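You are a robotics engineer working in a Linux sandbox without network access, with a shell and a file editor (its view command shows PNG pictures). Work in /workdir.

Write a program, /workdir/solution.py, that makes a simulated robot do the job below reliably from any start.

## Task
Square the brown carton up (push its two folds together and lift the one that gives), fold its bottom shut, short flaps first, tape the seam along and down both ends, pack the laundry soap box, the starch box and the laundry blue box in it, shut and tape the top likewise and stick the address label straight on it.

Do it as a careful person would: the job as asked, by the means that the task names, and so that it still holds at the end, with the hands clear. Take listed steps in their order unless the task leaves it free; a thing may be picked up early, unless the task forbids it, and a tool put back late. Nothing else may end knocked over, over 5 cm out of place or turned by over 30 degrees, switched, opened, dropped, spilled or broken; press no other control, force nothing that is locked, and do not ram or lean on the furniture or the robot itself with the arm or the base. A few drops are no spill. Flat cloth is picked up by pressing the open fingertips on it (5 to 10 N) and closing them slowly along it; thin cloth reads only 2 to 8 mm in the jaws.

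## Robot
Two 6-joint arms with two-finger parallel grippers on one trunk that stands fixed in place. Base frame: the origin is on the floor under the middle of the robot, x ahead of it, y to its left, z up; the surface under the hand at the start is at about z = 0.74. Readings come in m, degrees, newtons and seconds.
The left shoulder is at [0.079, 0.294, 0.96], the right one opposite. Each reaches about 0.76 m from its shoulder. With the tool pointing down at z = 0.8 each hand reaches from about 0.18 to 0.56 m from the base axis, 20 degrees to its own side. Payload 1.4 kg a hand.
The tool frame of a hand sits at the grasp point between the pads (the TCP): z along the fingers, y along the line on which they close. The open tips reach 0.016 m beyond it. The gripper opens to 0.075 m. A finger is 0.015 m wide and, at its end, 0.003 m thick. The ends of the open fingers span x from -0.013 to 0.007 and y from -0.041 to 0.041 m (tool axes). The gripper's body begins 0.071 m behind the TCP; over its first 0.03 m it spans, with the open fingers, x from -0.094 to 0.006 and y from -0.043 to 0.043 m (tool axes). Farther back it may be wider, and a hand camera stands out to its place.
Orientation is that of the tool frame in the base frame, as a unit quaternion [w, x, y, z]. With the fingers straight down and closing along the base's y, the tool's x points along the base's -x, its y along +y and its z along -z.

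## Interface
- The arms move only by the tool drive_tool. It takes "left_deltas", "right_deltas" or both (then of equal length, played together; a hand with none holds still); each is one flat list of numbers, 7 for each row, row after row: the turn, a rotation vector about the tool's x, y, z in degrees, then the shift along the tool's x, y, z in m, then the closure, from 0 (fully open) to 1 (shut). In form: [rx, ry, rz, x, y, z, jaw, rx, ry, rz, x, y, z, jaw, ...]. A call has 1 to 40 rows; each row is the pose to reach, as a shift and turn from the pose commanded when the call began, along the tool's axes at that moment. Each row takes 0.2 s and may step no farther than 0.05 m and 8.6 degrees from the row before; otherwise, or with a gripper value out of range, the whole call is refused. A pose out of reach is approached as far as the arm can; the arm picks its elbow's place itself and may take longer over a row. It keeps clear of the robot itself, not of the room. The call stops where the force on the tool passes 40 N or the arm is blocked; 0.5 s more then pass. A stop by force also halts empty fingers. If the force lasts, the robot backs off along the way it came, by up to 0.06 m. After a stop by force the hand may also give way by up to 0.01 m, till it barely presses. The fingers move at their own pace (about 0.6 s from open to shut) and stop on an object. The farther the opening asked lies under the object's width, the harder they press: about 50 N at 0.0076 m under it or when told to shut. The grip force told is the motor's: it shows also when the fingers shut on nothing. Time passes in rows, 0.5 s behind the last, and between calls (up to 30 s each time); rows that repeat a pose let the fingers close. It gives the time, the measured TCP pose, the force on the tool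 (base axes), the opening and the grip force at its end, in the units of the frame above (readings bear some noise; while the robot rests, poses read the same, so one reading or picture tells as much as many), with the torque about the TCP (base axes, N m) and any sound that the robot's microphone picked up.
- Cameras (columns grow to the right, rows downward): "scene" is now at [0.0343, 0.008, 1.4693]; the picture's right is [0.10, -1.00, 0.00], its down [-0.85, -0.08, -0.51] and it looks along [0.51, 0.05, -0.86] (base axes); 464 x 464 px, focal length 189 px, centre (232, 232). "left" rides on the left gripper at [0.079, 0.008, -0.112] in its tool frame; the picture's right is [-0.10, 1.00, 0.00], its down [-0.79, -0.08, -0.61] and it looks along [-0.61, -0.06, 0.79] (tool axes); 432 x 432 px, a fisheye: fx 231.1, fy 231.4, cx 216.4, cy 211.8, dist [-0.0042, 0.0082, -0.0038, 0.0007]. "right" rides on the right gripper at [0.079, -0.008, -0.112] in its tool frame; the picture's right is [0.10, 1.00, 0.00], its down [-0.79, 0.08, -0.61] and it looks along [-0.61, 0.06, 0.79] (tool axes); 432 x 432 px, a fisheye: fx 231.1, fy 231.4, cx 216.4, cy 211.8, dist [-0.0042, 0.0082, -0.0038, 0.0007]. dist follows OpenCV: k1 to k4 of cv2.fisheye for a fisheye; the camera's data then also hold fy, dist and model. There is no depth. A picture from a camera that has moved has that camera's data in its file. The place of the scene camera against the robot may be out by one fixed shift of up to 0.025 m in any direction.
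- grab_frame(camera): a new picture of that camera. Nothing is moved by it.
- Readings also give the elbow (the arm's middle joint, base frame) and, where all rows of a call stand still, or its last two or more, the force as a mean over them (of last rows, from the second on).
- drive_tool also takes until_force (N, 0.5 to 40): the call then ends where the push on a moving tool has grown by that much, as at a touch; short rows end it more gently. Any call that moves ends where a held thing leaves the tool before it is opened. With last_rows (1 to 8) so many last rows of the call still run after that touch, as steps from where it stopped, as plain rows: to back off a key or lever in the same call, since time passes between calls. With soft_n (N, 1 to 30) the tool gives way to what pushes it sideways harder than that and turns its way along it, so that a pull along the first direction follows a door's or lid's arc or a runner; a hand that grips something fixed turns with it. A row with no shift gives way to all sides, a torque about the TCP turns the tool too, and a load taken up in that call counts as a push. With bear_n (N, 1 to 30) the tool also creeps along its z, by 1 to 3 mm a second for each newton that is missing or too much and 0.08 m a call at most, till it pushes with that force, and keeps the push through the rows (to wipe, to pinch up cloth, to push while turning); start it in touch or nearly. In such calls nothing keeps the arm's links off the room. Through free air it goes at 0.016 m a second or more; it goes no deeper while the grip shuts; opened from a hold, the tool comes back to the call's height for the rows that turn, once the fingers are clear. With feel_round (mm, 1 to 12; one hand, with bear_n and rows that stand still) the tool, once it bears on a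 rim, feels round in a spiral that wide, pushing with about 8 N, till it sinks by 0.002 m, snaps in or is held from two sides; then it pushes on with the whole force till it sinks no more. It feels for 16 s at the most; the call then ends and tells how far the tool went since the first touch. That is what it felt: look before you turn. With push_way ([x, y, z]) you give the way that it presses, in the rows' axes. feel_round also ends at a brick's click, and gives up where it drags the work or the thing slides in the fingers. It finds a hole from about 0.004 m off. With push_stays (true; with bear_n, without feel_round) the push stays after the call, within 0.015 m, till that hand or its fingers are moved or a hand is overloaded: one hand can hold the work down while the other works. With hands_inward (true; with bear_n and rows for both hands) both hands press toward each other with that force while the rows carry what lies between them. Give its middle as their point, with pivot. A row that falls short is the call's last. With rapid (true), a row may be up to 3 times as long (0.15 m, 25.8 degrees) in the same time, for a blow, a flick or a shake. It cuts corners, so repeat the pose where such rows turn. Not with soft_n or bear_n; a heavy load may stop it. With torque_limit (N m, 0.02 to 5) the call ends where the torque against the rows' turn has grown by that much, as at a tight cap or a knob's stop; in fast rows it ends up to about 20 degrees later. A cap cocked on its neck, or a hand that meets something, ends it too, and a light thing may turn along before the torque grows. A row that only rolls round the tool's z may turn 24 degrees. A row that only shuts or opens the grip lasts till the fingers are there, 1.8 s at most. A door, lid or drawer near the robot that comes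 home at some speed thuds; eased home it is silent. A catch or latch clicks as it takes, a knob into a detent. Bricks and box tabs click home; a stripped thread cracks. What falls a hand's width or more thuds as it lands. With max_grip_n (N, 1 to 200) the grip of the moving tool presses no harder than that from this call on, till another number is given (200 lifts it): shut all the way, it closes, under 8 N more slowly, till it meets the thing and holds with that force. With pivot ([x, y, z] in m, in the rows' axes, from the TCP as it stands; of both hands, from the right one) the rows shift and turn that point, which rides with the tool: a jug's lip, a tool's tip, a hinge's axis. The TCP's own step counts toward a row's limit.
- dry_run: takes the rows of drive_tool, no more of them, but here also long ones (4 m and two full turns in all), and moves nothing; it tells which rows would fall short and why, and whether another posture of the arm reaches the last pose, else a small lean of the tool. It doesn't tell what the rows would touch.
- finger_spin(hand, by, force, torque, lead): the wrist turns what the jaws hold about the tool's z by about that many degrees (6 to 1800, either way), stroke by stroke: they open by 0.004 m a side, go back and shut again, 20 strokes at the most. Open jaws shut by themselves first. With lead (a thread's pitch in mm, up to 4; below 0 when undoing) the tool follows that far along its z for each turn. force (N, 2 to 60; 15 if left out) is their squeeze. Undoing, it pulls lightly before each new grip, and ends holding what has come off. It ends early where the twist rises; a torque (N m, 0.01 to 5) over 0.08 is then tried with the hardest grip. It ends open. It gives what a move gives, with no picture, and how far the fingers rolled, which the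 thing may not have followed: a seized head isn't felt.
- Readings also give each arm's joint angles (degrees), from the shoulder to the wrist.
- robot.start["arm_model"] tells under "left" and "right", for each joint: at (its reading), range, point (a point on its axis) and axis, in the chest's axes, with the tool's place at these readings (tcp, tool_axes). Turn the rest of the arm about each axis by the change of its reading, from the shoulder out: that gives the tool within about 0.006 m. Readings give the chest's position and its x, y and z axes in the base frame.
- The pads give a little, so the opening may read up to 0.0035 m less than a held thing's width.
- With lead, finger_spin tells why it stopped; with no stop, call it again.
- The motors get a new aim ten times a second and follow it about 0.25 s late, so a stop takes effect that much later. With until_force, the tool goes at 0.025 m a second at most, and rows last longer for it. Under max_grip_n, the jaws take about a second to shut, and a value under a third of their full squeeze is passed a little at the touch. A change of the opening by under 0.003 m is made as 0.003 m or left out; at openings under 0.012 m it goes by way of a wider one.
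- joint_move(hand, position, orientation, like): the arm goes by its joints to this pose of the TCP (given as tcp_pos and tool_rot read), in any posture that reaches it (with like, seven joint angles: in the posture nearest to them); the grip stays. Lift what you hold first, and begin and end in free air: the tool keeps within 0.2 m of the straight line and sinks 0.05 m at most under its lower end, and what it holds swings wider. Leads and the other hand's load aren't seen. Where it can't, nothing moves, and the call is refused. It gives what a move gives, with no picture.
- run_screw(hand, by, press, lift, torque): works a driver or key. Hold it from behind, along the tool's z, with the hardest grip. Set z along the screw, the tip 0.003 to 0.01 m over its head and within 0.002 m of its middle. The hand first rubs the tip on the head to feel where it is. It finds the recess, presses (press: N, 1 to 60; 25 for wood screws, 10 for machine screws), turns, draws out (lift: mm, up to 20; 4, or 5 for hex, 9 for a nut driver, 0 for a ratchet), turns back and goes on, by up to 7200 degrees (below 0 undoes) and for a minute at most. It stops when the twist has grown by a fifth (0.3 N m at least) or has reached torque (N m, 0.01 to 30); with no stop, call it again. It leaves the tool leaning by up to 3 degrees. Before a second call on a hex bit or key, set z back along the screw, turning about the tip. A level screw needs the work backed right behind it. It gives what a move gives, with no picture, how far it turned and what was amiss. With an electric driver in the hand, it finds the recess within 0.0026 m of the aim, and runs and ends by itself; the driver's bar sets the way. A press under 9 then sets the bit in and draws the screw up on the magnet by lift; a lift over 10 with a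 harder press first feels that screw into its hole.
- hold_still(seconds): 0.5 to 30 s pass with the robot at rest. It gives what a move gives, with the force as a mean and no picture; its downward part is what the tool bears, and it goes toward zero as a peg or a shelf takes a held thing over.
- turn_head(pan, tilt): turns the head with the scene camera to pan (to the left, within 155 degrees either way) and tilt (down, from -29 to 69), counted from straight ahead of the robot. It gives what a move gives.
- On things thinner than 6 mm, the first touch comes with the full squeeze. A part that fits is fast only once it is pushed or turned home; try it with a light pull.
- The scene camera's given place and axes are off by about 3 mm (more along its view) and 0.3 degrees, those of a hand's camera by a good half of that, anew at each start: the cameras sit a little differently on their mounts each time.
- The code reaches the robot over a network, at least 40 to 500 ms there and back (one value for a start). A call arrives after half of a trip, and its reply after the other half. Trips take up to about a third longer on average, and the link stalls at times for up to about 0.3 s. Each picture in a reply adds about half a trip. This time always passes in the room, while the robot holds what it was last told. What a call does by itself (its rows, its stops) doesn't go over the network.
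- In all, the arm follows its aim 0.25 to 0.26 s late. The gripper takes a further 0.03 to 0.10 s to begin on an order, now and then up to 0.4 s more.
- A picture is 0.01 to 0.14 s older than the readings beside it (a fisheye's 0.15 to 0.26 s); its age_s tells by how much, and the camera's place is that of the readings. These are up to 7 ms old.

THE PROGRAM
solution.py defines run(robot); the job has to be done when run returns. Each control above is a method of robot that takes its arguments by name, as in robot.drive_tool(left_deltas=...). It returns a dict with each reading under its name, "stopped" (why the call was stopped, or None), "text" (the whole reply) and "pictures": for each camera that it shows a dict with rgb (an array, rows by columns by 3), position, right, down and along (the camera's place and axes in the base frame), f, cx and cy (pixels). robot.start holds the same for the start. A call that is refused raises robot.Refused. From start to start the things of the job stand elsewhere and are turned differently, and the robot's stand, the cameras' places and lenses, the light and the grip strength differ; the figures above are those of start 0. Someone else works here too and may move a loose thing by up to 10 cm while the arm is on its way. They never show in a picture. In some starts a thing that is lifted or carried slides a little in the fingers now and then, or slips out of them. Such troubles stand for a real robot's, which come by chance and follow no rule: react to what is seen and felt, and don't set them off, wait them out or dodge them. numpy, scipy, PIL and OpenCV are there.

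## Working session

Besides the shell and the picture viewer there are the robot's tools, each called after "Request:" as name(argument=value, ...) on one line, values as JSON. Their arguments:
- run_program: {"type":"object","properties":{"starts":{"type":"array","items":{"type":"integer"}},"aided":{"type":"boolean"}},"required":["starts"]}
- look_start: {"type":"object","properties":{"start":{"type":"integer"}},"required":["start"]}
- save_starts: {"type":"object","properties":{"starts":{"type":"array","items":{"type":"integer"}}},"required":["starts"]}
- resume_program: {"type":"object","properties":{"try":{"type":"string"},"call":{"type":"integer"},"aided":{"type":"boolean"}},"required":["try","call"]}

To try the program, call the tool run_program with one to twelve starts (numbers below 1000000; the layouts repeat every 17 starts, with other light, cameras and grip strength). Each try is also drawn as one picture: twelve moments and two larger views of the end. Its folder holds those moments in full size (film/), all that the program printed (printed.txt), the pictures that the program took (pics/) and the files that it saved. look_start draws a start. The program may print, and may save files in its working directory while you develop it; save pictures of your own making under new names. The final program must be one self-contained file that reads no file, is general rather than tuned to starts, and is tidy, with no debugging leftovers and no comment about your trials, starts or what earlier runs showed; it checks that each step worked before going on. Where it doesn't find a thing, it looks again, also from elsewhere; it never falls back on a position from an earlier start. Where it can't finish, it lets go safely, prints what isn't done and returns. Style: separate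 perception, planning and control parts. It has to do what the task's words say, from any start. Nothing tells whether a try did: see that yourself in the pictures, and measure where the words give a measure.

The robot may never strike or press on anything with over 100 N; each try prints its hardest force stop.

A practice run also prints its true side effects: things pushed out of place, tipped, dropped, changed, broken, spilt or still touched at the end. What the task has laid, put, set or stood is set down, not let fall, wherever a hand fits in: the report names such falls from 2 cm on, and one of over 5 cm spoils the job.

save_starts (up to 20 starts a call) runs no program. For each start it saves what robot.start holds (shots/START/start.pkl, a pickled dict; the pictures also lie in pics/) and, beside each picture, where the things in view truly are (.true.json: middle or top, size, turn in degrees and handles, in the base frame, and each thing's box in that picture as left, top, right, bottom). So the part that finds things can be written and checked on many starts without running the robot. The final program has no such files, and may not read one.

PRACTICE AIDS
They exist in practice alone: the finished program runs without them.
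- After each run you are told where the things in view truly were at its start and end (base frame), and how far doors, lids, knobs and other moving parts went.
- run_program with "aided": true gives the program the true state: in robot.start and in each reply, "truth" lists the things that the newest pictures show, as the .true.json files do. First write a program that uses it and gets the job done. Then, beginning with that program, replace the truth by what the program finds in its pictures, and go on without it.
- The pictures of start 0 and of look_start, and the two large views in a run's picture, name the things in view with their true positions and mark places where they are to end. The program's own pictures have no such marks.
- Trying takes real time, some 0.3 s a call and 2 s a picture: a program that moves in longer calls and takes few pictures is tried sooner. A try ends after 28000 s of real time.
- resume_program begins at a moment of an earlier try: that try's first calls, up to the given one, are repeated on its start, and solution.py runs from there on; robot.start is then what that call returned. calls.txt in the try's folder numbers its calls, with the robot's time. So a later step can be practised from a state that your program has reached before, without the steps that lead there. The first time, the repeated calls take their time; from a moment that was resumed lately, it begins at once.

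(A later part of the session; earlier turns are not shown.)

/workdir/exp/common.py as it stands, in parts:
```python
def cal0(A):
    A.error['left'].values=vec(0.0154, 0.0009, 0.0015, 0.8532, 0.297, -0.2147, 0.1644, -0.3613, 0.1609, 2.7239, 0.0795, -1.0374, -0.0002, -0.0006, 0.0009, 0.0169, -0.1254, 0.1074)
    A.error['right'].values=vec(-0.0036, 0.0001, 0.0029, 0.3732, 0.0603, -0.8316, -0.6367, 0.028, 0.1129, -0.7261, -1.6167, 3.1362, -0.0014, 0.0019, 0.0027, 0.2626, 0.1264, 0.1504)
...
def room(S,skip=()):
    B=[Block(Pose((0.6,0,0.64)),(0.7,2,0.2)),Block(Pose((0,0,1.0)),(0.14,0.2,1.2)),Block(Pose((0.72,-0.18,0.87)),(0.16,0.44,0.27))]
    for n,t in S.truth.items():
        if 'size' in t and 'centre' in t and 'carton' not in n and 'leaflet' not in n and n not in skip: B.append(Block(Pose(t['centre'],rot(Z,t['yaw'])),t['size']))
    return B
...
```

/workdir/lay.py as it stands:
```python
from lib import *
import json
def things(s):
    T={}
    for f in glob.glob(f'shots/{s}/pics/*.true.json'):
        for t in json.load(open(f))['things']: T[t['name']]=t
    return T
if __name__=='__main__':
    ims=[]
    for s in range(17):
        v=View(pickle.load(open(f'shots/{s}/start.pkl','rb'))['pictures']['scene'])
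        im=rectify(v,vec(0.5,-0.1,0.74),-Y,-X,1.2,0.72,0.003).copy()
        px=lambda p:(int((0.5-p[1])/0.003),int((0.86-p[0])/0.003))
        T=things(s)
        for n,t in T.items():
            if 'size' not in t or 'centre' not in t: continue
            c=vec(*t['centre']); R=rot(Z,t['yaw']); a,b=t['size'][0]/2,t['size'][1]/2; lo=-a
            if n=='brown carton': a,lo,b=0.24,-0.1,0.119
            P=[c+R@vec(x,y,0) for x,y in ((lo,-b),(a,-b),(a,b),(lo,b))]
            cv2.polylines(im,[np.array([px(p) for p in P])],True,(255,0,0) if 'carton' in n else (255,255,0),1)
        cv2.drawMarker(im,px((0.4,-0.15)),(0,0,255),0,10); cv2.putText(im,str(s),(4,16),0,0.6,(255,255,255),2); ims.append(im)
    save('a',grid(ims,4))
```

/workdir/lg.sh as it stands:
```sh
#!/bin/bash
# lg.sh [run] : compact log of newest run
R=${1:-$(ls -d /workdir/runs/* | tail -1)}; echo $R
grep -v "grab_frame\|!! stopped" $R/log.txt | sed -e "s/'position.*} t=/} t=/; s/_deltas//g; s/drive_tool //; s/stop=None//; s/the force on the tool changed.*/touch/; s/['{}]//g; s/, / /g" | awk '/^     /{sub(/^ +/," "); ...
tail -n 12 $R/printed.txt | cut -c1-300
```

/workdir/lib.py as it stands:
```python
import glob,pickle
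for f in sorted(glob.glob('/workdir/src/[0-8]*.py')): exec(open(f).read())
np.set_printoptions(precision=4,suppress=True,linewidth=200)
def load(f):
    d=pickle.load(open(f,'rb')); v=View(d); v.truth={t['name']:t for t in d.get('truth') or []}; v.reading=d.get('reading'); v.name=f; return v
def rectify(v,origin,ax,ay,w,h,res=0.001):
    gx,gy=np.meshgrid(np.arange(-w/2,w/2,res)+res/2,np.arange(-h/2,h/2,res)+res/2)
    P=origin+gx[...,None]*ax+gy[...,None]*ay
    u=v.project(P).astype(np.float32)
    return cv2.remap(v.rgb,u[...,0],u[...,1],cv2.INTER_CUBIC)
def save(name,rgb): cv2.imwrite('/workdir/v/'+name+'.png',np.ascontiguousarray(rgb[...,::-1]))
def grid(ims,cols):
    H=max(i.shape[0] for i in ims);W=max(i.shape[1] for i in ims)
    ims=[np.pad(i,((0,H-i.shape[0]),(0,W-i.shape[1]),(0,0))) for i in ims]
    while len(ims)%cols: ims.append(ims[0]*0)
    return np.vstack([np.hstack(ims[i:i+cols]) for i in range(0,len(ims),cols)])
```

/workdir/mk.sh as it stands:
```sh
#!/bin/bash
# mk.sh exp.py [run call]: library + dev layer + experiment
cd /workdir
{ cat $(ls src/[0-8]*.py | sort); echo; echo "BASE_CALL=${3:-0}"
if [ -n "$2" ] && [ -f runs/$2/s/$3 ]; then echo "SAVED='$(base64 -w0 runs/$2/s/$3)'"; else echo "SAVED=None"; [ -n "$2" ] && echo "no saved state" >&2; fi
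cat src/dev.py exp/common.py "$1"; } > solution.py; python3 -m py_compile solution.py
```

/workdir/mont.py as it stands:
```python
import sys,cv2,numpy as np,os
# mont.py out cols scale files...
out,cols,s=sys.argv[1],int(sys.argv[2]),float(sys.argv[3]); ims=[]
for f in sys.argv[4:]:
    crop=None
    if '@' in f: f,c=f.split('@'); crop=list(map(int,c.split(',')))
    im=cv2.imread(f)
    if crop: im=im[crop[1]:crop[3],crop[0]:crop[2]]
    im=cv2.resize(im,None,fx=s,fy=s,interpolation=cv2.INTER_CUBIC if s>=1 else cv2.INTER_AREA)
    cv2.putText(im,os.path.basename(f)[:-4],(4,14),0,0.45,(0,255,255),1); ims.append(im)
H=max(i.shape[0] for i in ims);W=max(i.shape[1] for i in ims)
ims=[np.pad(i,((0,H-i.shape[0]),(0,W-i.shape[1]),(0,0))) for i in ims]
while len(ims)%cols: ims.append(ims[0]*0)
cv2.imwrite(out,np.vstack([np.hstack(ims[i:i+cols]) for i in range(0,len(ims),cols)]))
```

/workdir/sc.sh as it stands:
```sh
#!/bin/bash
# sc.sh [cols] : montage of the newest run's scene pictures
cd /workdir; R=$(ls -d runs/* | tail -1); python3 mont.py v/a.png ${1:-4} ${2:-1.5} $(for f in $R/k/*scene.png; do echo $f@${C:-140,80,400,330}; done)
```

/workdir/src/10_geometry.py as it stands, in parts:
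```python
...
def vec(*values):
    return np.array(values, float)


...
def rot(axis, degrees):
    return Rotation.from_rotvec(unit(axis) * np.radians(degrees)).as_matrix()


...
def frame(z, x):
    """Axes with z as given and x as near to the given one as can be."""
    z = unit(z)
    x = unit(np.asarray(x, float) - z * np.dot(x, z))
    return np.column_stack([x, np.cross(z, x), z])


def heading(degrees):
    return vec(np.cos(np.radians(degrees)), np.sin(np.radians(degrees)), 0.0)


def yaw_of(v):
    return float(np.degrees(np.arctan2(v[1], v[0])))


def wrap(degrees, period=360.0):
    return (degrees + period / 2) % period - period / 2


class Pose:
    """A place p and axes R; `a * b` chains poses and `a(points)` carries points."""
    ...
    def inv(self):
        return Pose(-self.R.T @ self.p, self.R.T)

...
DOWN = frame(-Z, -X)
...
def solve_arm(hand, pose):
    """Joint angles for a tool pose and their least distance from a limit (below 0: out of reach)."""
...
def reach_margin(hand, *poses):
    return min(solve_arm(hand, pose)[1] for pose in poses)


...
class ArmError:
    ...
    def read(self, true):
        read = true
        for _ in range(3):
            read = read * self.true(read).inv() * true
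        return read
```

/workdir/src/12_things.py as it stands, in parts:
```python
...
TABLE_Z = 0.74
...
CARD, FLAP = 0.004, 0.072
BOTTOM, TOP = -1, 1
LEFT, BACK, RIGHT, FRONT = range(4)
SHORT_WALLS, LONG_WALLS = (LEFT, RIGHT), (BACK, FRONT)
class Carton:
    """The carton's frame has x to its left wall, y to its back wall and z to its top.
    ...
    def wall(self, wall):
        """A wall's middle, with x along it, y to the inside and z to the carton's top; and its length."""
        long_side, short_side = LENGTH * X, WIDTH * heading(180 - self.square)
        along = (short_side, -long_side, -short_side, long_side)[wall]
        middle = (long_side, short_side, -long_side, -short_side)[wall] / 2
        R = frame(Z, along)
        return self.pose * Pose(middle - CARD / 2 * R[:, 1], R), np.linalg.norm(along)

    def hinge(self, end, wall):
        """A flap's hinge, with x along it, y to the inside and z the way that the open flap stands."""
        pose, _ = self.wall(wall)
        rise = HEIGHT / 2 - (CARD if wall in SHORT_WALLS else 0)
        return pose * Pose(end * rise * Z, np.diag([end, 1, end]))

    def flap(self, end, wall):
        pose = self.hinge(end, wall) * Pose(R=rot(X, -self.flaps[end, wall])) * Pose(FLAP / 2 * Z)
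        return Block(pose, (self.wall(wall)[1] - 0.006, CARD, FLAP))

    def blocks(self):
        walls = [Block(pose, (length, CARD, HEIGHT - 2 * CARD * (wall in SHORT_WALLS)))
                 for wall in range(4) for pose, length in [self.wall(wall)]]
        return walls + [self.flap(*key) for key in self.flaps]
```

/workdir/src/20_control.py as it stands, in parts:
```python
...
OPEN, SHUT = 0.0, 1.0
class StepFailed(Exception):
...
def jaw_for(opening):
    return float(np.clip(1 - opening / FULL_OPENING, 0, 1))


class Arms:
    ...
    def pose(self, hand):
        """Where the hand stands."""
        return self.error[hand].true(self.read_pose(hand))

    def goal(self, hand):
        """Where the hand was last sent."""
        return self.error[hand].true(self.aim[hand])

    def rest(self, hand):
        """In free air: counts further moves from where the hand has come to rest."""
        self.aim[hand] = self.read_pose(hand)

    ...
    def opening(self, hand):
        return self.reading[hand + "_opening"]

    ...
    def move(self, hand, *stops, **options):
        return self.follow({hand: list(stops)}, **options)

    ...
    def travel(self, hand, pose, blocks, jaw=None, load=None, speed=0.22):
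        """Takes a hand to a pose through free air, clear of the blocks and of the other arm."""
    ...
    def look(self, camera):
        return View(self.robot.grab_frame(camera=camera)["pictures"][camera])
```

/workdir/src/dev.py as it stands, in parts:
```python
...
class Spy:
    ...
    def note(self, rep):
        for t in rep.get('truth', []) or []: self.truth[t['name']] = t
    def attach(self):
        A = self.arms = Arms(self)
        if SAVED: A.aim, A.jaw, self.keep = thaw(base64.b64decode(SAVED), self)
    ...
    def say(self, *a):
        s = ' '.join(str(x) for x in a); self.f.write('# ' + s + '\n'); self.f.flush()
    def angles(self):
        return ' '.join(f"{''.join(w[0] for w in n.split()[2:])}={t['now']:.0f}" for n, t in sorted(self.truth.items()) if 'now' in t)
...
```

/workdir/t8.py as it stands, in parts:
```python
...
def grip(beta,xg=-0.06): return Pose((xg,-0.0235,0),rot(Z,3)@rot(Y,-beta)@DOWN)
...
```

View /workdir/v/a.png

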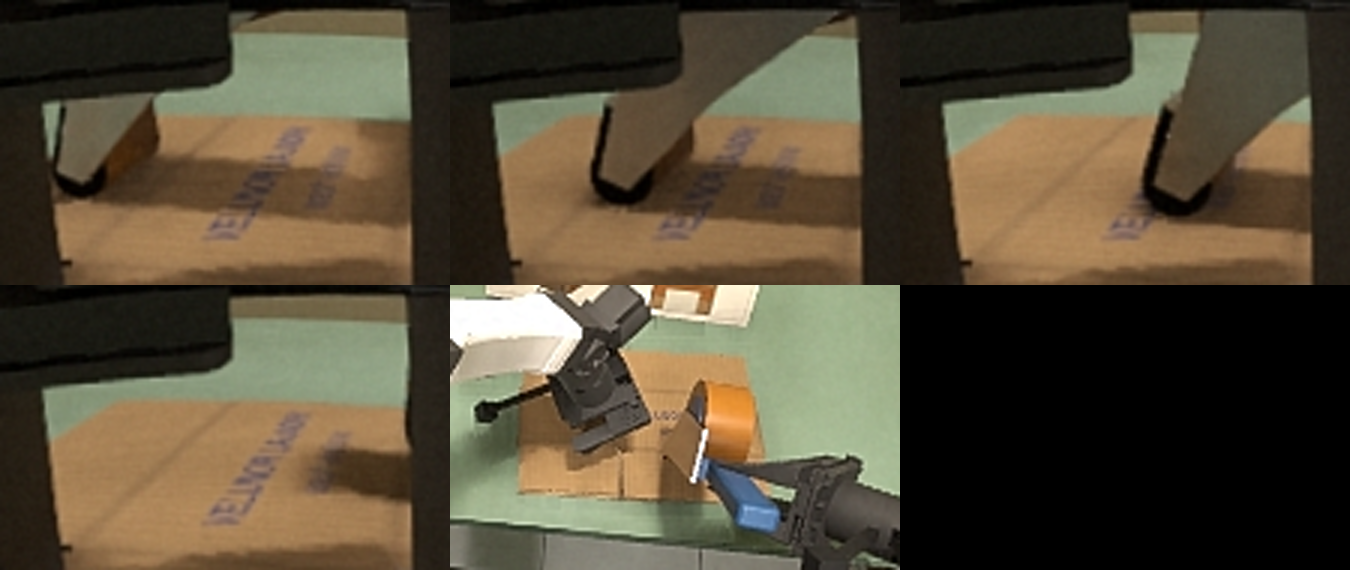

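```bash
cd /workdir && ./lg.sh runs/017_start0 | head -24; cat exp/e12.py exp/e13.py; ls runs/017_start0/s
```

```text
runs/017_start0

# margins [21 17 45 22 26 25 24 23 13]
51 right: 20 t=67.8  R p=[0.2896 -0.1928 0.9274] F=[-0.6 -0.2 0.4] o=0.0602
53 right: 4 t=69.7  R p=[0.3317 -0.2065 0.9082] F=[-0.6 0.1 0.3] o=0.0602
54 right: 1 t=71.2  R p=[0.3329 -0.2074 0.9112] F=[-0.8 -1.3 1.4] o=0.0028
# bbf=-18 btf=0 bw=107 fbf=0 ftf=3 lbf=0 ltf=0 lw=73 rbf=-0 rtf=-0 rw=73
56 right: 7 t=73.8  R p=[0.3233 -0.1815 1.018] F=[-1.8 -1.5 -2.5] o=0.0024
# bbf=-6 btf=0 bw=109 fbf=0 ftf=1 lbf=0 ltf=0 lw=71 rbf=-0 rtf=-0 rw=71 (array([ 0.316 -0.165  0.882]) array([-0.0392  0.9992  0.    ]) array([-0.57 -0.02  0.82]))
58 right: 13 t=77.5  R p=[0.4791 -0.1724 0.9653] F=[-4.8 0.6 12.6] o=0.0028
# bbf=14 btf=10 bw=108 fbf=0 ftf=0 lbf=0 ltf=0 lw=72 rbf=-2 rtf=-0 rw=72 (array([ 0.416  -0.1595  0.86  ]) array([-0.0295  0.9996  0.    ]) array([0.03 0.   1.  ]))
60 right: 1 t=79.2  R p=[0.4778 -0.1723 0.955] F=[1.8 1.4 0.9] o=0.0504
61 right: 2 t=80.3  R p=[0.468 -0.1606 1.0016] F=[-2.6 -1.8 -1.6] o=0.0504
# bbf=1 btf=-0 bw=108 fbf=0 ftf=1 lbf=-0 ltf=0 lw=72 rbf=-2 rtf=-0 rw=72 (array([ 0.4055 -0.16    0.859 ]) array([-0.0147  0.9999  0.    ]) array([0. 0. 1.]))
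def main(S,A,K):
    cal0(A); A.look('scene')
    t=S.truth['brown carton back bottom flap']; u=-vec(*t['axis']); u=unit(u*np.sign(u[1]))
    pinch_turn(S,A,'right',vec(*t['pivot']),u,0.12,vec(0.41,-0.18))
def main(S,A,K):
    cal0(A); A.look('scene')
    c=vec(0.405,-0.16,0.903); u=Y; jaw=jaw_for(0.04)
    B=room(S)+[Block(Pose((0.405,-0.16,0.86)),(0.15,0.25,0.24))]
    for h in HANDS: S.say(h,[int(reach_margin(h,short_pose(h,c,u,a))) for a in (-30,0,45,90,135)])
    A.shift('right',vec(-0.03,0,0.03))
    for h in ('right','left'): A.travel(h,short_pose(h,c,u,0,off=0.03),B,jaw); A.rest(h); A.look(h)
    def go(*angs,**k): A.follow({h:[short_pose(h,c,u,a,**k) for a in angs] for h in HANDS},speed=0.05); S.say(angs,S.angles())
    go(0,15,30); go(45,60); go(75,90); A.look('scene'); go(75,60,45,30,15); A.look('scene')
    go(30,45,60,75,90,105); go(120); go(135); go(145); A.look('scene'); A.look('right'); go(120,105,90,75,60,45); A.look('scene'); A.wait(5); S.say(S.angles(),tube(S))
49
50
51
52
53
54
55
56
57
58
59
60
61
62
```

```bash
cd /workdir && python3 lay.py && python3 - <<'E'
from lay import *
for s in range(17):
    T=things(s); f=lambda n: '(%.2f,%5.2f,%4d)'%(*T[n]['centre'][:2],T[n]['yaw']) if n in T else '       -         '
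    print('%2d'%s,*[f(n) for n in ('brown carton','blue tape gun','label feeder','laundry soap box','starch box','laundry blue box')], [ (t['centre'],t['yaw']) for n,t in T.items() if 'leaflet' in n])
E
```

```text
 0 (0.45,-0.09, -88)        -          (0.52, 0.23, -71) (0.36, 0.17,-145) (0.54, 0.09,-168) (0.35, 0.27,  44) []
 1        -          (0.49,-0.45,   5) (0.59, 0.14, -57) (0.37, 0.26,  -2) (0.35,-0.03,   8) (0.43, 0.17,-160) []
 2 (0.45,-0.29, -93)        -          (0.57,-0.09, -78) (0.45, 0.15, 131) (0.40,-0.06, -54) (0.67, 0.05,  52) []
 3 (0.38,-0.17, -62) (0.44,-0.50,   5) (0.60, 0.13, -66) (0.41, 0.11,  -2) (0.37, 0.26,  86) (0.30, 0.14,-147) []
 4 (0.47,-0.19, -85)        -                 -          (0.39, 0.26,  -7) (0.48, 0.06, 106) (0.48,-0.03,  16) []
 5 (0.43,-0.10, -56)        -          (0.62, 0.08, -90) (0.34, 0.11, -89) (0.49, 0.15,  89) (0.41, 0.13, -81) []
 6        -          (0.44,-0.55,   5) (0.59, 0.07, -90) (0.31,-0.01, -36) (0.46, 0.06, -74) (0.33, 0.20,  34) []
 7 (0.40,-0.12, -75) (0.44,-0.50,   5) (0.58, 0.07,-119) (0.34, 0.07,  33) (0.45, 0.08, 113) (0.38, 0.21,-156) []
 8 (0.44,-0.17, -70) (0.49,-0.50,   5) (0.62, 0.06,-120) (0.41, 0.01, -26) (0.35, 0.12,  15) (0.47, 0.20, -88) []
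 9 (0.39,-0.05,-104) (0.39,-0.40,   5)        -          (0.35, 0.20, -71) (0.32, 0.38, -30) (0.47, 0.11,  -4) [([0.682, -0.115, 0.873], -95.0)]
10 (0.33, 0.02, -66)        -          (0.50, 0.24, -53) (0.25, 0.21,-147) (0.36, 0.22, -14) (0.28, 0.36,-176) []
11        -                 -          (0.66, 0.17, -95) (0.47, 0.23,  20) (0.39, 0.10, 167) (0.36, 0.20,-122) []
12 (0.47,-0.18, -90) (0.49,-0.55,   5) (0.61, 0.06, -90) (0.33, 0.03, -90) (0.35, 0.20,  81) (0.47, 0.21,-158) []
13 (0.49,-0.14, -77)        -                 -          (0.45, 0.07,   2) (0.37, 0.19, 167) (0.50, 0.29, -77) []
14 (0.34,-0.16, -75) (0.44,-0.50,   5) (0.53, 0.07, -85) (0.47, 0.25,  -4) (0.33, 0.06,  55) (0.32, 0.25,-122) []
15        -                 -          (0.61, 0.08, -99) (0.43,-0.08,  23) (0.53, 0.23,  71) (0.41, 0.12, -14) []
16 (0.50,-0.20, -83)        -                 -          (0.44, 0.05,   3) (0.58,-0.02, 142) (0.68, 0.07, 169) []
```

View /workdir/v/a.png

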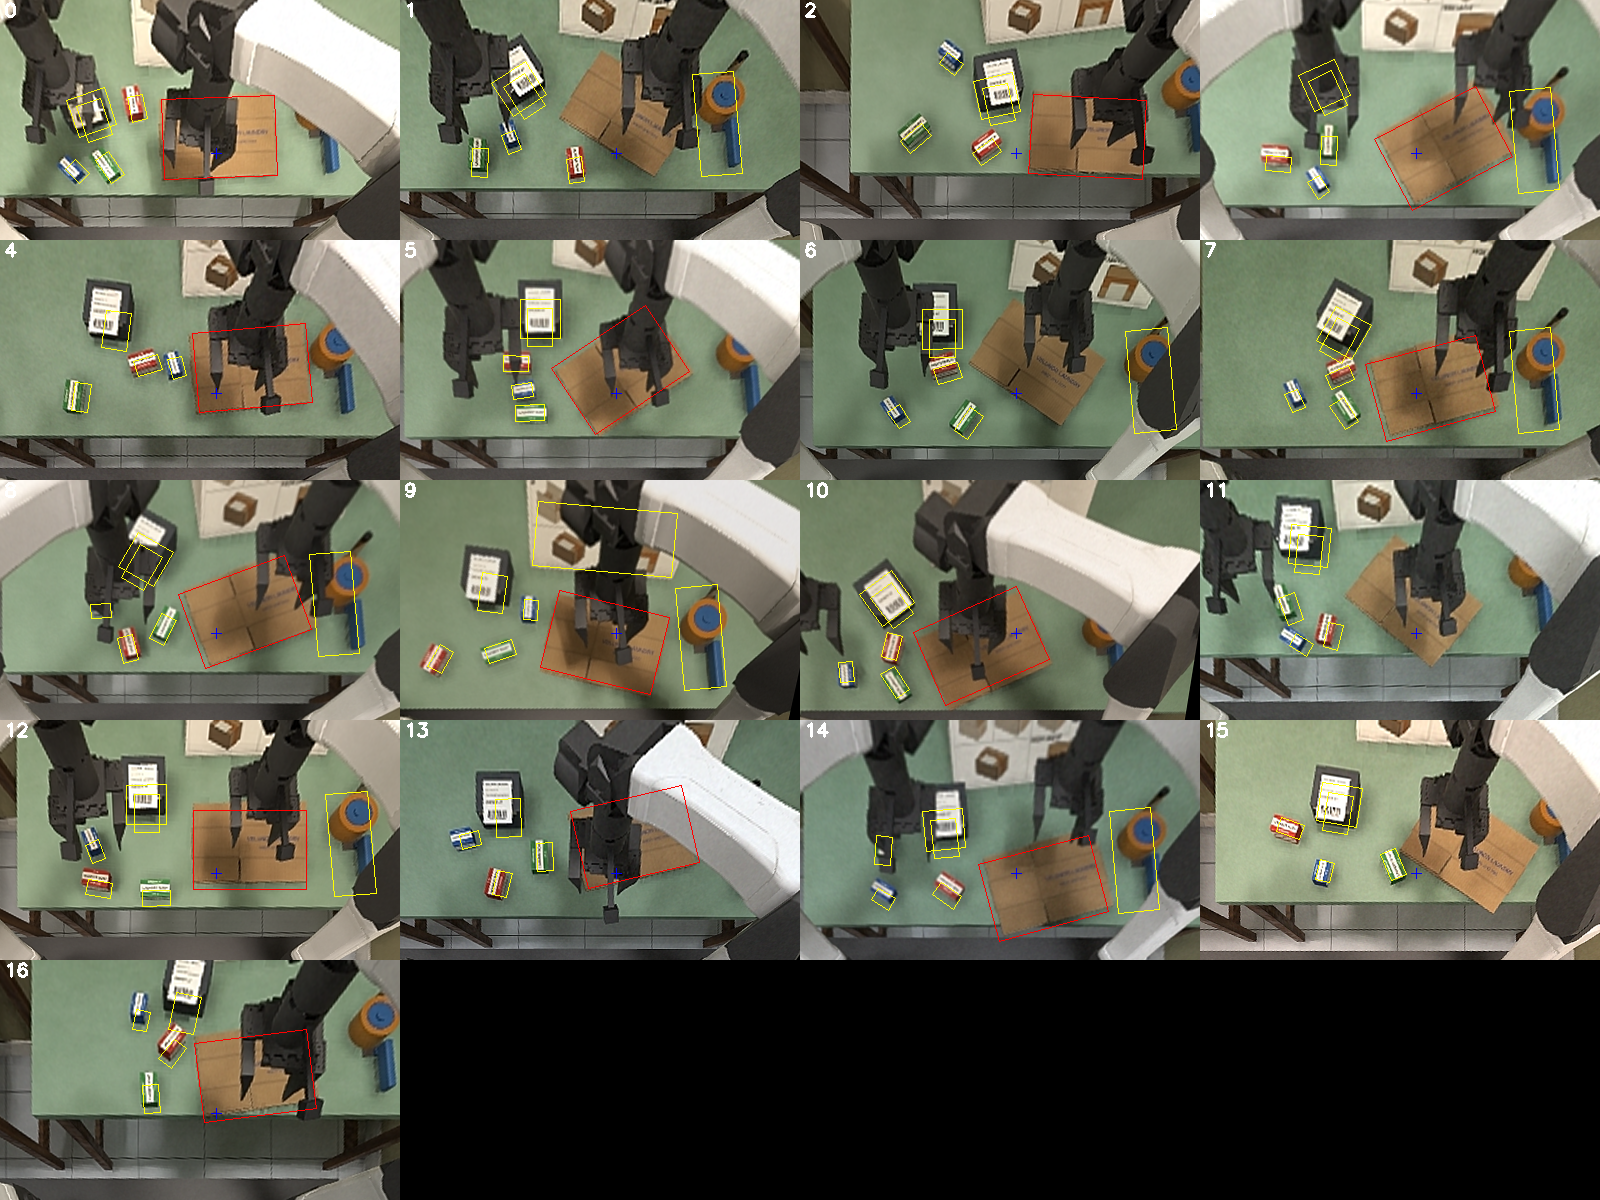

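```bash
cd /workdir && cat >> exp/common.py <<'E'
WN={'left':LEFT,'back':BACK,'right':RIGHT,'front':FRONT}
def carton_from(T,old=None):
    C=Carton(Pose(),90.0 if old is None else old.square)
    if old: C.flaps=dict(old.flaps)
    for n,t in T.items():
        w=n.split()
        if n.startswith('brown carton') and 'now' in t:
            if w[3]=='wall': C.square=180-t['now'] if w[2]=='back' else t['now']
            else: C.flaps[TOP if w[3]=='top' else BOTTOM,WN[w[2]]]=t['now']
    a,b=[],[]
    for n,t in T.items():
        w=n.split()
        if n=='brown carton': a.append(C.wall(FRONT)[0].p); b.append(t['centre'])
        elif n.startswith('brown carton') and 'now' in t:
            if w[3]=='wall': a.append(C.wall(WN[w[2]])[0].p); b.append(t['centre'])
            else:
                k=(TOP if w[3]=='top' else BOTTOM,WN[w[2]]); a+=[C.flap(*k).pose.p,C.hinge(*k).p]; b+=[t['centre'],t['pivot']]
    a,b=np.array(a),np.array(b)
    if len(a)<4: return old
    R=Rotation.align_vectors(b-b.mean(0),a-a.mean(0))[0].as_matrix()
    C.pose=Pose(b.mean(0)-R@a.mean(0),R); C.res=np.abs(C.pose(a)-b).max(); return C
def see(S,A,K,tag='',cam='scene'):
    A.look(cam); C=K['C']=carton_from(S.seen,K.get('C'))
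    S.say(tag,'c',C.pose.p,'x',C.pose.R[:,0].round(2),'z',C.pose.R[:,2].round(2),'sq',C.square,'B',[C.flaps[BOTTOM,w] for w in range(4)],'T',[C.flaps[TOP,w] for w in range(4)]); return C
def pinch(C,end,wall,bend,cam,skew=0,along=0,depth=0.03):
    F=C.hinge(end,wall)*Pose(R=rot(X,-bend))
    return F*Pose((along,0,FLAP-depth),rot(Y,skew)@frame(-Z,cam*X))
def corners(C):
    S=np.array([[x,y,z] for x in(-1,1) for y in(-1,1) for z in(-1,1)])
    return np.vstack([b.pose(S*b.half) for b in C.blocks()])
def placed(C,pose):
    D=Carton(pose,C.square); D.flaps=dict(C.flaps); return D
def standing(place,head,end):
    return Pose(vec(*place[:2],TABLE_Z+(0.12 if end==BOTTOM else 0.05)),frame(end*Z,heading(head)))
def plan_turn(C,goal,end,wall,hand):
    up=rot(np.cross(end*C.pose.R[:,2],Z),90); axis=np.cross(end*C.pose.R[:,2],Z)
    local=C.pose.inv()(corners(C)); best=None
    for flip in (0,180):
      yaw=wrap(yaw_of(goal.R[:,0])+flip-yaw_of(up@C.pose.R[:,0]))
      if abs(yaw)>125: continue
      for start in (0.0,0.3,0.6):
        way=[]
        for t in np.linspace(0,1,11):
            R=rot(Z,yaw*np.clip((t-start)/(1-start),0,1))@rot(axis,90*min(t/0.8,1))@C.pose.R
            p=C.pose.p+t*(goal.p-C.pose.p); p[2]=TABLE_Z-(local@R.T)[:,2].min()+0.015*min(1,t*5); way.append(placed(C,Pose(p,R)))
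        way.append(placed(C,Pose(goal.p,R)))
        for cam in (1,-1):
          for skew in (-30,-15,0,15,30):
            for b1 in (0,-12):
              P=[pinch(D,end,wall,b,cam,skew) for D,b in zip(way,np.interp(np.linspace(0,1,12),[0,0.5,1],[-25,-10,b1]))]
              m=reach_margin(hand,P[0]*Pose(-0.05*Z),*P)
              if best is None or m>best[0]: best=(m,P,(flip,int(yaw),start,cam,skew,b1),way[-1])
    return best
def fold_pose(C,end,wall,angle,R,rho=0.048,off=0,along=0):
    F=C.hinge(end,wall)*Pose(R=rot(X,-angle)); n=-F.R[:,1]
    tips=vec([0.007,0,0.016],[-0.013,0,0.016])@R.T
    w=np.exp(-(tips@n)/0.002); w/=w.sum()
    return Pose(F(vec(along,-CARD/2-off,rho))-w@tips,R)
E
python3 - <<'E'
s=open('/workdir/src/dev.py').read()
s=s.replace("        for t in rep.get('truth', []) or []: self.truth[t['name']] = t\n","        for t in rep.get('truth', []) or []: self.truth[t['name']] = t\n        if rep.get('truth'): self.seen = {t['name']: t for t in rep['truth']}\n")
open('/workdir/src/dev.py','w').write(s)
E
cat > t10.py <<'E'
from lib import *
exec(open('exp/common.py').read())
for f in sorted(glob.glob('runs/017_start0/k/*scene.pkl')):
    C=carton_from(load(f).truth); print(f,C.pose.p,C.square,C.res)
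C=carton_from(load(sorted(glob.glob('runs/017_start0/k/*scene.pkl'))[0]).truth)
for place,head in (((0.43,-0.2),0),((0.47,-0.27),-10),((0.51,-0.2),0),((0.38,-0.1),15)):
    m,P,par,D=plan_turn(C,standing(place,head,BOTTOM),BOTTOM,BACK,'right'); print(place,m,par)
    f=heading(head)
    near,far=sorted(SHORT_WALLS,key=lambda w:D.wall(w)[0].p@f); left=max(LONG_WALLS,key=lambda w:D.wall(w)[0].p[1])
    for tau in (15,25,35):
        R=rot(Z,head)@rot(Y,-tau)@DOWN
        print('  ',tau,[[int(reach_margin('right',fold_pose(D,BOTTOM,w,a,R))) for a in (-20,0,45,90,135)] for w in (near,far)])
    print('  ',sorted([(int(reach_margin('left',pinch(D,BOTTOM,left,b,cam,sk))),b,cam,sk) for b in (-20,-35,-50,-65) for cam in (1,-1) for sk in (-40,-20,0,20,40)])[::-1][:8])
E
python3 t10.py
```

```text
runs/017_start0/k/050_scene.pkl [ 0.4188 -0.1902  0.8125] 78.4 0.0006500144846724454
runs/017_start0/k/055_scene.pkl [ 0.4296 -0.1913  0.8132] 73.1 0.0006761106662482863
runs/017_start0/k/057_scene.pkl [ 0.3155 -0.1649  0.8821] 70.9 0.0006465286584665941
runs/017_start0/k/059_scene.pkl [ 0.416  -0.1596  0.8601] 72.4 0.0006166172417396698
runs/017_start0/k/062_scene.pkl [ 0.4051 -0.16    0.859 ] 72.4 0.0007059274249981984
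(0.43, -0.2) 0.43467386612293524 (0, -92, 0.0, -1, 0, 0)
   15 [[29, 29, 32, 38, 46], [-12, -1, 18, 28, 38]]
   25 [[38, 38, 43, 50, 49], [27, 29, 36, 45, 54]]
   35 [[41, 44, 46, 46, 38], [47, 47, 53, 61, 65]]
   [(63, -35, 1, 40), (62, -50, 1, 20), (57, -20, 1, 40), (56, -35, 1, 20), (56, -50, 1, 40), (52, -65, 1, 20), (47, -65, 1, 40), (43, -50, 1, 0)]
(0.47, -0.27) -3.6431918707863247 (0, -102, 0.0, -1, -15, 0)
   15 [[30, 29, 32, 37, 45], [-37, -26, 7, 24, 33]]
   25 [[40, 40, 44, 50, 55], [4, 15, 32, 42, 51]]
   35 [[45, 48, 51, 52, 44], [43, 44, 50, 59, 68]]
   [(61, -50, 1, 40), (50, -65, 1, 40), (39, -65, 1, 20), (24, -35, 1, 40), (8, -65, -1, 40), (4, -50, 1, 20), (2, -65, -1, 20), (-1, -50, -1, 40)]
(0.51, -0.2) -3.6431918707863247 (0, -92, 0.0, -1, -15, 0)
   15 [[29, 28, 29, 33, 41], [-83, -71, -37, -8, 10]]
   25 [[42, 41, 43, 48, 56], [-40, -28, 5, 32, 44]]
   35 [[53, 54, 57, 63, 55], [4, 15, 44, 54, 63]]
   [(59, -35, 1, 40), (59, -50, 1, 40), (51, -65, 1, 20), (49, -65, 1, 40), (45, -50, 1, 20), (12, -20, 1, 40), (11, -65, 1, 0), (9, -65, -1, 40)]
(0.38, -0.1) 1.7493028711504905 (0, -77, 0.0, -1, 0, 0)
   15 [[28, 28, 32, 38, 46], [-7, 4, 19, 29, 38]]
   25 [[37, 38, 43, 49, 48], [28, 30, 36, 45, 54]]
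   35 [[42, 44, 45, 45, 38], [47, 48, 53, 61, 63]]
   [(57, -35, 1, 20), (53, -20, 1, 40), (53, -35, 1, 0), (53, -50, 1, 0), (50, -35, 1, 40), (47, -20, 1, 20), (43, -50, 1, 20), (42, -65, 1, 0)]
```

```bash
cd /workdir && cat > t10.py <<'E'
from lib import *
exec(open('exp/common.py').read())
C=carton_from(load(sorted(glob.glob('runs/017_start0/k/*scene.pkl'))[0]).truth)
for place,head in (((0.43,-0.2),0),((0.51,-0.2),0)):
    m,P,par,D=plan_turn(C,standing(place,head,BOTTOM),BOTTOM,BACK,'right'); print(place,m,par)
    for p in P: j,m=solve_arm('right',p); print(p.p,j.round(),int(m))
E
python3 t10.py
```

```text
(0.43, -0.2) 0.43467386612293524 (0, -92, 0.0, -1, 0, 0)
[ 0.3334 -0.2079  0.9011] [ 47. -10. 170. -36. 130. -67.] 5
[ 0.3504 -0.1971  0.944 ] [ 46. -13. 147.   4. 132. -54.] 27
[ 0.3705 -0.1923  0.9798] [ 42.  -6. 125.  30. 129. -43.] 48
[ 0.3914 -0.1942  0.9999] [ 37.   5. 105.  49. 124. -34.] 38
[ 0.4107 -0.2026  1.0111] [ 31.  14.  87.  64. 118. -28.] 23
[ 0.4262 -0.2164  1.0131] [ 24.  23.  72.  76. 111. -23.] 11
[ 0.4366 -0.2343  1.0058] [ 18.  31.  60.  84. 103. -20.] 3
[ 0.4407 -0.2541  0.9895] [ 10.  36.  56.  88.  94. -17.] 0
[ 0.438  -0.2733  0.9648] [  3.  37.  60.  85.  85. -15.] 2
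[ 0.4267 -0.2736  0.9649] [ 3. 32. 66. 82. 86. -6.] 6
[ 0.4159 -0.272   0.965 ] [ 3. 29. 71. 79. 88.  3.] 8
[ 0.4159 -0.2706  0.9499] [ 4. 29. 75. 76. 90.  4.] 11
(0.51, -0.2) -3.6431918707863247 (0, -92, 0.0, -1, -15, 0)
[ 0.3334 -0.2079  0.9011] [ 36. -21. 178. -42. 105. -76.] -2
[ 0.3584 -0.1971  0.944 ] [ 37. -24. 156.  -7. 112. -65.] 19
[ 0.3865 -0.1923  0.9798] [ 35. -15. 134.  15. 113. -55.] 40
[ 0.4154 -0.1942  0.9999] [ 31.  -4. 114.  32. 111. -47.] 55
[ 0.4427 -0.2026  1.0111] [ 25.   7.  96.  47. 107. -39.] 41
[ 0.4662 -0.2164  1.0131] [ 20.  18.  80.  59. 102. -32.] 29
[ 0.4846 -0.2343  1.0058] [ 14.  27.  66.  68.  96. -26.] 19
[ 0.4967 -0.2541  0.9895] [  7.  34.  57.  73.  88. -21.] 14
[ 0.502  -0.2733  0.9648] [  1.  38.  57.  72.  81. -15.] 15
[ 0.4987 -0.2736  0.9649] [ 2. 35. 61. 69. 85. -6.] 18
[ 0.4959 -0.272   0.965 ] [ 3. 34. 64. 68. 89.  3.] 20
[ 0.4959 -0.2706  0.9499] [ 4. 33. 67. 64. 91.  4.] 23
```

```bash
cd /workdir && python3 - <<'E'
s=open('exp/common.py').read()
s=s.replace("for skew in (-30,-15,0,15,30):\n            for b1 in (0,-12):","for skew in (-20,-10,0,10,20):\n            for b1 in ((-25,-10,0),(-35,-10,0),(-35,0,0),(-35,-10,-12)):")
s=s.replace("[0,0.5,1],[-25,-10,b1])","[0,0.5,1],b1)")
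open('exp/common.py','w').write(s)
E
cat > exp/e17.py <<'E'
def main(S,A,K):
    cal0(A); C=see(S,A,K); head=0
    m,P,par,D=plan_turn(C,standing((0.44,-0.2),head,BOTTOM),BOTTOM,BACK,'right'); S.say(m,par)
    A.travel('right',P[0]*Pose(-0.05*Z),room(S)+C.blocks(),jaw_for(0.07)); A.rest('right')
    A.move('right',P[0],speed=0.08); A.grip('right',SHUT); see(S,A,K,'pinched')
    A.move('right',*P[1:6],speed=0.1,spin=30); see(S,A,K,'mid')
    A.move('right',*P[6:-1],speed=0.1,spin=30); see(S,A,K,'up')
    A.move('right',P[-1],speed=0.05); see(S,A,K,'down')
    A.grip('right',jaw_for(0.04)); A.move('right',A.goal('right')*Pose(-0.06*Z)); C=see(S,A,K,'free')
    left=max(LONG_WALLS,key=lambda w:C.wall(w)[0].p[1])
    L=max((pinch(C,BOTTOM,left,-30,cam,sk) for cam in (1,-1) for sk in (-40,-30,-20,0,20,30,40)),key=lambda p:reach_margin('left',p,p*Pose(-0.06*Z)))
    A.travel('left',L*Pose(-0.06*Z),room(S)+C.blocks(),OPEN); A.rest('left'); A.move('left',L,speed=0.08); A.grip('left',SHUT); C=see(S,A,K,'held')
    near,far=sorted(SHORT_WALLS,key=lambda w:C.wall(w)[0].p[0])
    R=rot(Z,head)@rot(Y,-25)@DOWN
    A.travel('right',fold_pose(C,BOTTOM,near,0,R,off=0.025),room(S)+C.blocks(),SHUT); A.rest('right')
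    for angs in ((0,15),(30,),(45,),(60,),(75,),(90,)):
        A.move('right',*[fold_pose(C,BOTTOM,near,a,R) for a in angs],speed=0.05); S.say(angs,S.angles())
    see(S,A,K)
E
cat > t10.py <<'E'
from lib import *
exec(open('exp/common.py').read())
C=carton_from(load(sorted(glob.glob('runs/017_start0/k/*scene.pkl'))[0]).truth)
m,P,par,D=plan_turn(C,standing((0.44,-0.2),0,BOTTOM),BOTTOM,BACK,'right'); print(m,par)
E
python3 t10.py; ./mk.sh exp/e17.py 014_start0 49
```

```text
9.63796923054619 (0, -92, 0.0, -1, -10, (-35, -10, 0))
```

Request:
resume_program(try="014_start0", call=49, aided=true)

```text
start 0: the program crashed; ended at 83 s after 14 calls; force stops 0; side effects: none; picture: runs/023_start0/film.png
truly, at the start (base frame, m): brown carton middle [0.445, -0.088, 0.742], turned -88.0 degrees; laundry soap box middle [0.358, 0.17, 0.755], turned -145.0 degrees; brown carton inside top [0.403, -0.09, 0.813], turned -88.0 degrees; starch box middle [0.535, 0.088, 0.758], turned -168.0 degrees; laundry blue box middle [0.346, 0.267, 0.757], turned 44.0 degrees; address label middle [0.499, 0.217, 0.815], turned -71.0 degrees; brown carton left bottom flap middle [0.364, -0.061, 0.748], turned to 0.0 degrees (shut 90.0, open 0.0); label feeder middle [0.523, 0.225, 0.777], turned -71.0 degrees; brown carton front bottom flap middle [0.361, -0.092, 0.742], turned to 0.0 degrees (shut 90.0, open 0.0); brown carton left wall middle [0.444, -0.058, 0.748], turned to 2.0 degrees (shut 90.0, open 0.0); brown carton back bottom flap middle [0.366, -0.231, 0.751], turned to 0.0 degrees (shut 90.0, open 0.0); brown carton back wall middle [0.45, -0.228, 0.751], turned to 178.0 degrees (shut 90.0, open 0.0); brown carton left top flap middle [0.524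, -0.055, 0.748], turned to 0.0 degrees (shut 90.0, open 0.0); brown carton front top flap middle [0.529, -0.085, 0.742], turned to 0.0 degrees (shut 90.0, open 0.0); brown carton back top flap middle [0.534, -0.225, 0.751], turned to 0.0 degrees (shut 90.0, open 0.0)
truly, at the end (base frame, m): laundry soap box middle [0.358, 0.17, 0.755], turned -145.0 degrees; starch box middle [0.535, 0.088, 0.758], turned -168.0 degrees; laundry blue box middle [0.346, 0.267, 0.757], turned 44.0 degrees; address label middle [0.499, 0.217, 0.815], turned -71.0 degrees; brown carton back wall middle [0.445, -0.21, 0.878], turned to 108.6 degrees (shut 90.0, open 0.0); brown carton back bottom flap middle [0.361, -0.211, 0.877], turned to 1.3 degrees (shut 90.0, open 0.0); brown carton back top flap middle [0.529, -0.209, 0.878], turned to 0.0 degrees (shut 90.0, open 0.0); brown carton right wall middle [0.446, -0.29, 0.809], turned to 71.4 degrees (shut 90.0, open 0.0); brown carton right bottom flap middle [0.366, -0.291, 0.809], turned to -0.0 degrees (shut 90.0, open 0.0); brown carton left bottom flap middle [0.364, -0.087, 0.811], turned to 0.0 degrees (shut 90.0, open 0.0); brown carton left wall middle [0.443, -0.086, 0.811], turned to 71.4 degrees (shut 90.0, open 0.0); brown carton left top flap middle [0.523, -0.085, 0.811], turned to 0.0 degrees (shut 90.0, open 0.0); brown carton front bottom flap middle [0.361, -0.167, 0.742], turned to 0.1 degrees (shut 90.0, open 0.0); label feeder middle [0.523, 0.225, 0.777], turned -71.0 degrees; blue tape gun middle [0.489, -0.453, 0.769], turned 5.0 degrees; leaflet middle [0.745, -0.131, 0.873], turned -93.0 degrees
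truly, parts that move: brown carton left bottom flap turns from 90 (shut) to 0 (open) degrees: 0 at the start, 0 to 0 on the way, 0 at the end; brown carton front bottom flap turns from 90 (shut) to 0 (open) degrees: 0 at the start, 0 to 0.1 on the way, 0.1 at the end; brown carton left wall turns from 90 (shut) to 0 (open) degrees: 2 at the start, 2 to 78.4 on the way, 71.4 at the end; brown carton back bottom flap turns from 90 (shut) to 0 (open) degrees: 0 at the start, 0 to 8.1 on the way, 1.3 at the end; brown carton back wall turns from 90 (shut) to 0 (open) degrees: 178 at the start, 101.6 to 178 on the way, 108.6 at the end; brown carton left top flap turns from 90 (shut) to 0 (open) degrees: 0 at the start, 0 to 0 on the way, 0 at the end; brown carton front top flap turns from 90 (shut) to 0 (open) degrees: 0 at the start, 0 to 0 on the way, 0 at the end; brown carton back top flap turns from 90 (shut) to 0 (open) degrees: 0 at the start, 0 to 0 on the way, 0 at the end
Traceback (most recent call last):
  File "solution.py", line 576, in run
    try: main(S, A, S.keep)
         ~~~~^^^^^^^^^^^^^^
  File "solution.py", line 719, in main
    A.travel('left',L*Pose(-0.06*Z),room(S)+C.blocks(),OPEN); A.rest('left'); A.move('left',L,speed=0.08); A.grip('left',SHUT); C=see(S,A,K,'held')
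    ~~~~~~~~^^^^^^^^^^^^^^^^^^^^^^^^^^^^^^^^^^^^^^^^^^^^^^^^
  File "solution.py", line 421, in travel
    raise StepFailed(f"the {hand} hand finds no clear way")
<run_path>.StepFailed: the left hand finds no clear way
```

```bash
cd /workdir && ./lg.sh; ./sc.sh 4 1.2
```

```text
/workdir/runs/023_start0

#  c [ 0.4188 -0.1902  0.8125] x [-0.04  1.    0.  ] z [ 1.    0.04 -0.  ] sq 78.4 B [0.0 0.0 -0.0 0.1] T [0.0 0.0 -0.0 0.0]
# 9.63796923054619 (0 -92 0.0 -1 -10 (-35 -10 0))
51 right: 16 t=67.6  R p=[0.2994 -0.2171 0.9391] F=[0.5 -0.1 -0.4] o=0.07
52 right: 4 t=69.2  R p=[0.3417 -0.211 0.9147] F=[-1.8 0.0 4.3] o=0.07
53 right: 1 t=70.5  R p=[0.3402 -0.2089 0.9108] F=[-0.8 -1.7 -0.9] o=0.0
# pinched c [ 0.4447 -0.188   0.81  ] x [-0.01  1.    0.  ] z [1.   0.01 0.  ] sq 71.4 B [0.0 1.3 -0.0 0.1] T [0.0 0.0 -0.0 0.0]
55 right: 12 t=74.2  R p=[0.4332 -0.2167 1.0185] F=[0.0 0.1 -0.6] o=0.0
# mid c [ 0.4447 -0.188   0.81  ] x [-0.01  1.    0.  ] z [1.   0.01 0.  ] sq 71.4 B [0.0 1.3 -0.0 0.1] T [0.0 0.0 -0.0 0.0]
57 right: 13 t=78.0  R p=[0.4239 -0.2718 0.9666] F=[4.4 0.3 0.4] o=0.0
# up c [ 0.4447 -0.188   0.81  ] x [-0.01  1.    0.  ] z [1.   0.01 0.  ] sq 71.4 B [0.0 1.3 -0.0 0.1] T [0.0 0.0 -0.0 0.0]
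59 right: 2 t=79.5  R p=[0.4244 -0.2703 0.9534] F=[-0.1 -0.1 0.8] o=0.0
# down c [ 0.4447 -0.188   0.81  ] x [-0.01  1.    0.  ] z [1.   0.01 0.  ] sq 71.4 B [0.0 1.3 -0.0 0.1] T [0.0 0.0 -0.0 0.0]
61 right: 1 t=81.0  R p=[0.4242 -0.2714 0.9529] F=[-2.8 0.5 -0.3] o=0.0399
62 right: 3 t=82.4  R p=[0.4151 -0.2703 1.0102] F=[0.2 0.0 -2.0] o=0.0399
# free c [ 0.4447 -0.188   0.81  ] x [-0.01  1.    0.  ] z [1.   0.01 0.  ] sq 71.4 B [0.0 1.3 -0.0 0.1] T [0.0 0.0 -0.0 0.0]
  File "<frozen runpy>", line 88, in _run_code
  File "solution.py", line 576, in run
    try: main(S, A, S.keep)
         ~~~~^^^^^^^^^^^^^^
  File "solution.py", line 719, in main
    A.travel('left',L*Pose(-0.06*Z),room(S)+C.blocks(),OPEN); A.rest('left'); A.move('left',L,speed=0.08); A.grip('left',SHUT); C=see(S,A,K,'held')
    ~~~~~~~~^^^^^^^^^^^^^^^^^^^^^^^^^^^^^^^^^^^^^^^^^^^^^^^^
  File "solution.py", line 421, in travel
    raise StepFailed(f"the {hand} hand finds no clear way")
<run_path>.StepFailed: the left hand finds no clear way
```

View /workdir/v/a.png

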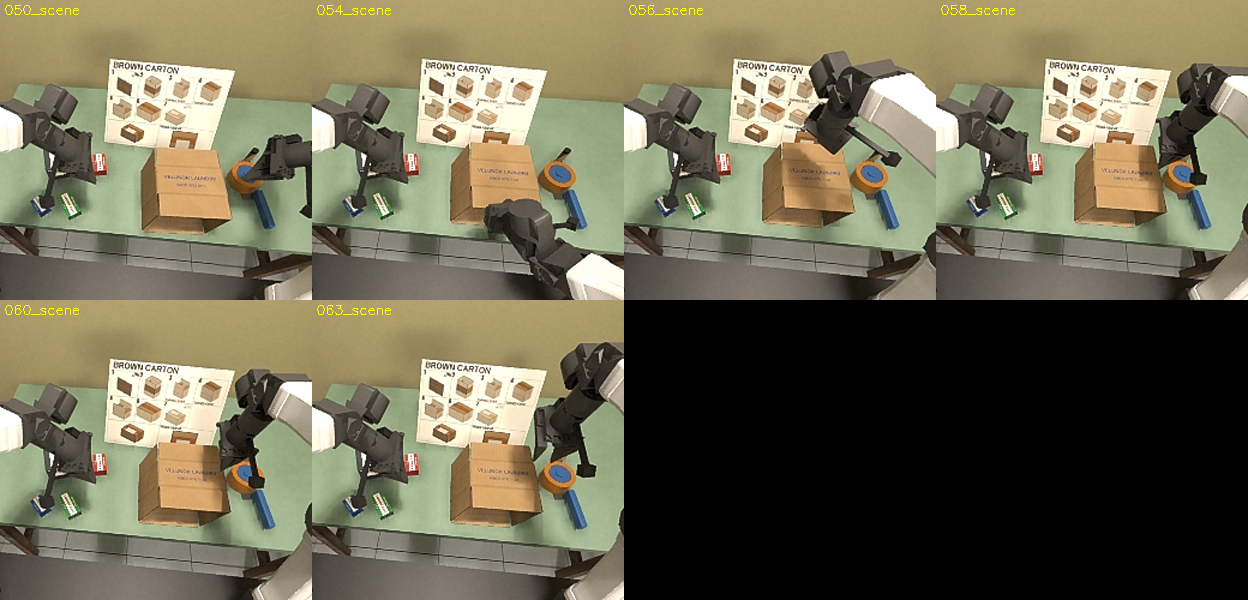

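```bash
cd /workdir && cat >> exp/common.py <<'E'
def take_flap(S,A,h,C,end,wall,P):
    F=C.flap(end,wall).pose; tip=P(0.016*Z); along=F.inv()(tip)[0]
    at=lambda d: Pose(F(vec(along,0,FLAP/2-d))-0.016*P.R[:,2],P.R)
    S.say('take',[int(reach_margin(h,p)) for p in (at(-0.015),at(0.04),P)])
    A.travel(h,at(-0.015),room(S)+C.blocks(),OPEN); A.rest(h); A.move(h,at(0.04),speed=0.08); A.move(h,(P,jaw_for(0.02)),speed=0.04); A.grip(h,SHUT)
    if A.opening(h)<0.0015: raise StepFailed('no flap')
E
python3 - <<'E'
s=open('/workdir/exp/e17.py').read()
s=s.replace("""    A.travel('right',P[0]*Pose(-0.05*Z),room(S)+C.blocks(),jaw_for(0.07)); A.rest('right')
    A.move('right',P[0],speed=0.08); A.grip('right',SHUT); see""","    take_flap(S,A,'right',C,BOTTOM,BACK,P[0]); see")
s=s.replace("A.travel('left',L*Pose(-0.06*Z),room(S)+C.blocks(),OPEN); A.rest('left'); A.move('left',L,speed=0.08); A.grip('left',SHUT);","take_flap(S,A,'left',C,BOTTOM,left,L);")
open('/workdir/exp/e17.py','w').write(s)
E
cat >> t10.py <<'E'
F=C.flap(BOTTOM,BACK).pose; P=P[0]; tip=P(0.016*Z); along=F.inv()(tip)[0]
at=lambda d: Pose(F(vec(along,0,FLAP/2-d))-0.016*P.R[:,2],P.R)
print([solve_arm('right',at(d)) for d in (-0.015,0.04)])
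E
python3 t10.py; ./mk.sh exp/e17.py 014_start0 49
```

```text
9.63796923054619 (0, -92, 0.0, -1, -10, (-35, -10, 0))
[(array([ 54.1912, -42.8169, 173.3953,   1.0966, 121.7568, -57.9198]), 1.6046983618209936), (array([ 38.6058, -24.2862, 169.0787, -17.8987, 109.6532, -68.8546]), 5.921330742660899)]
```

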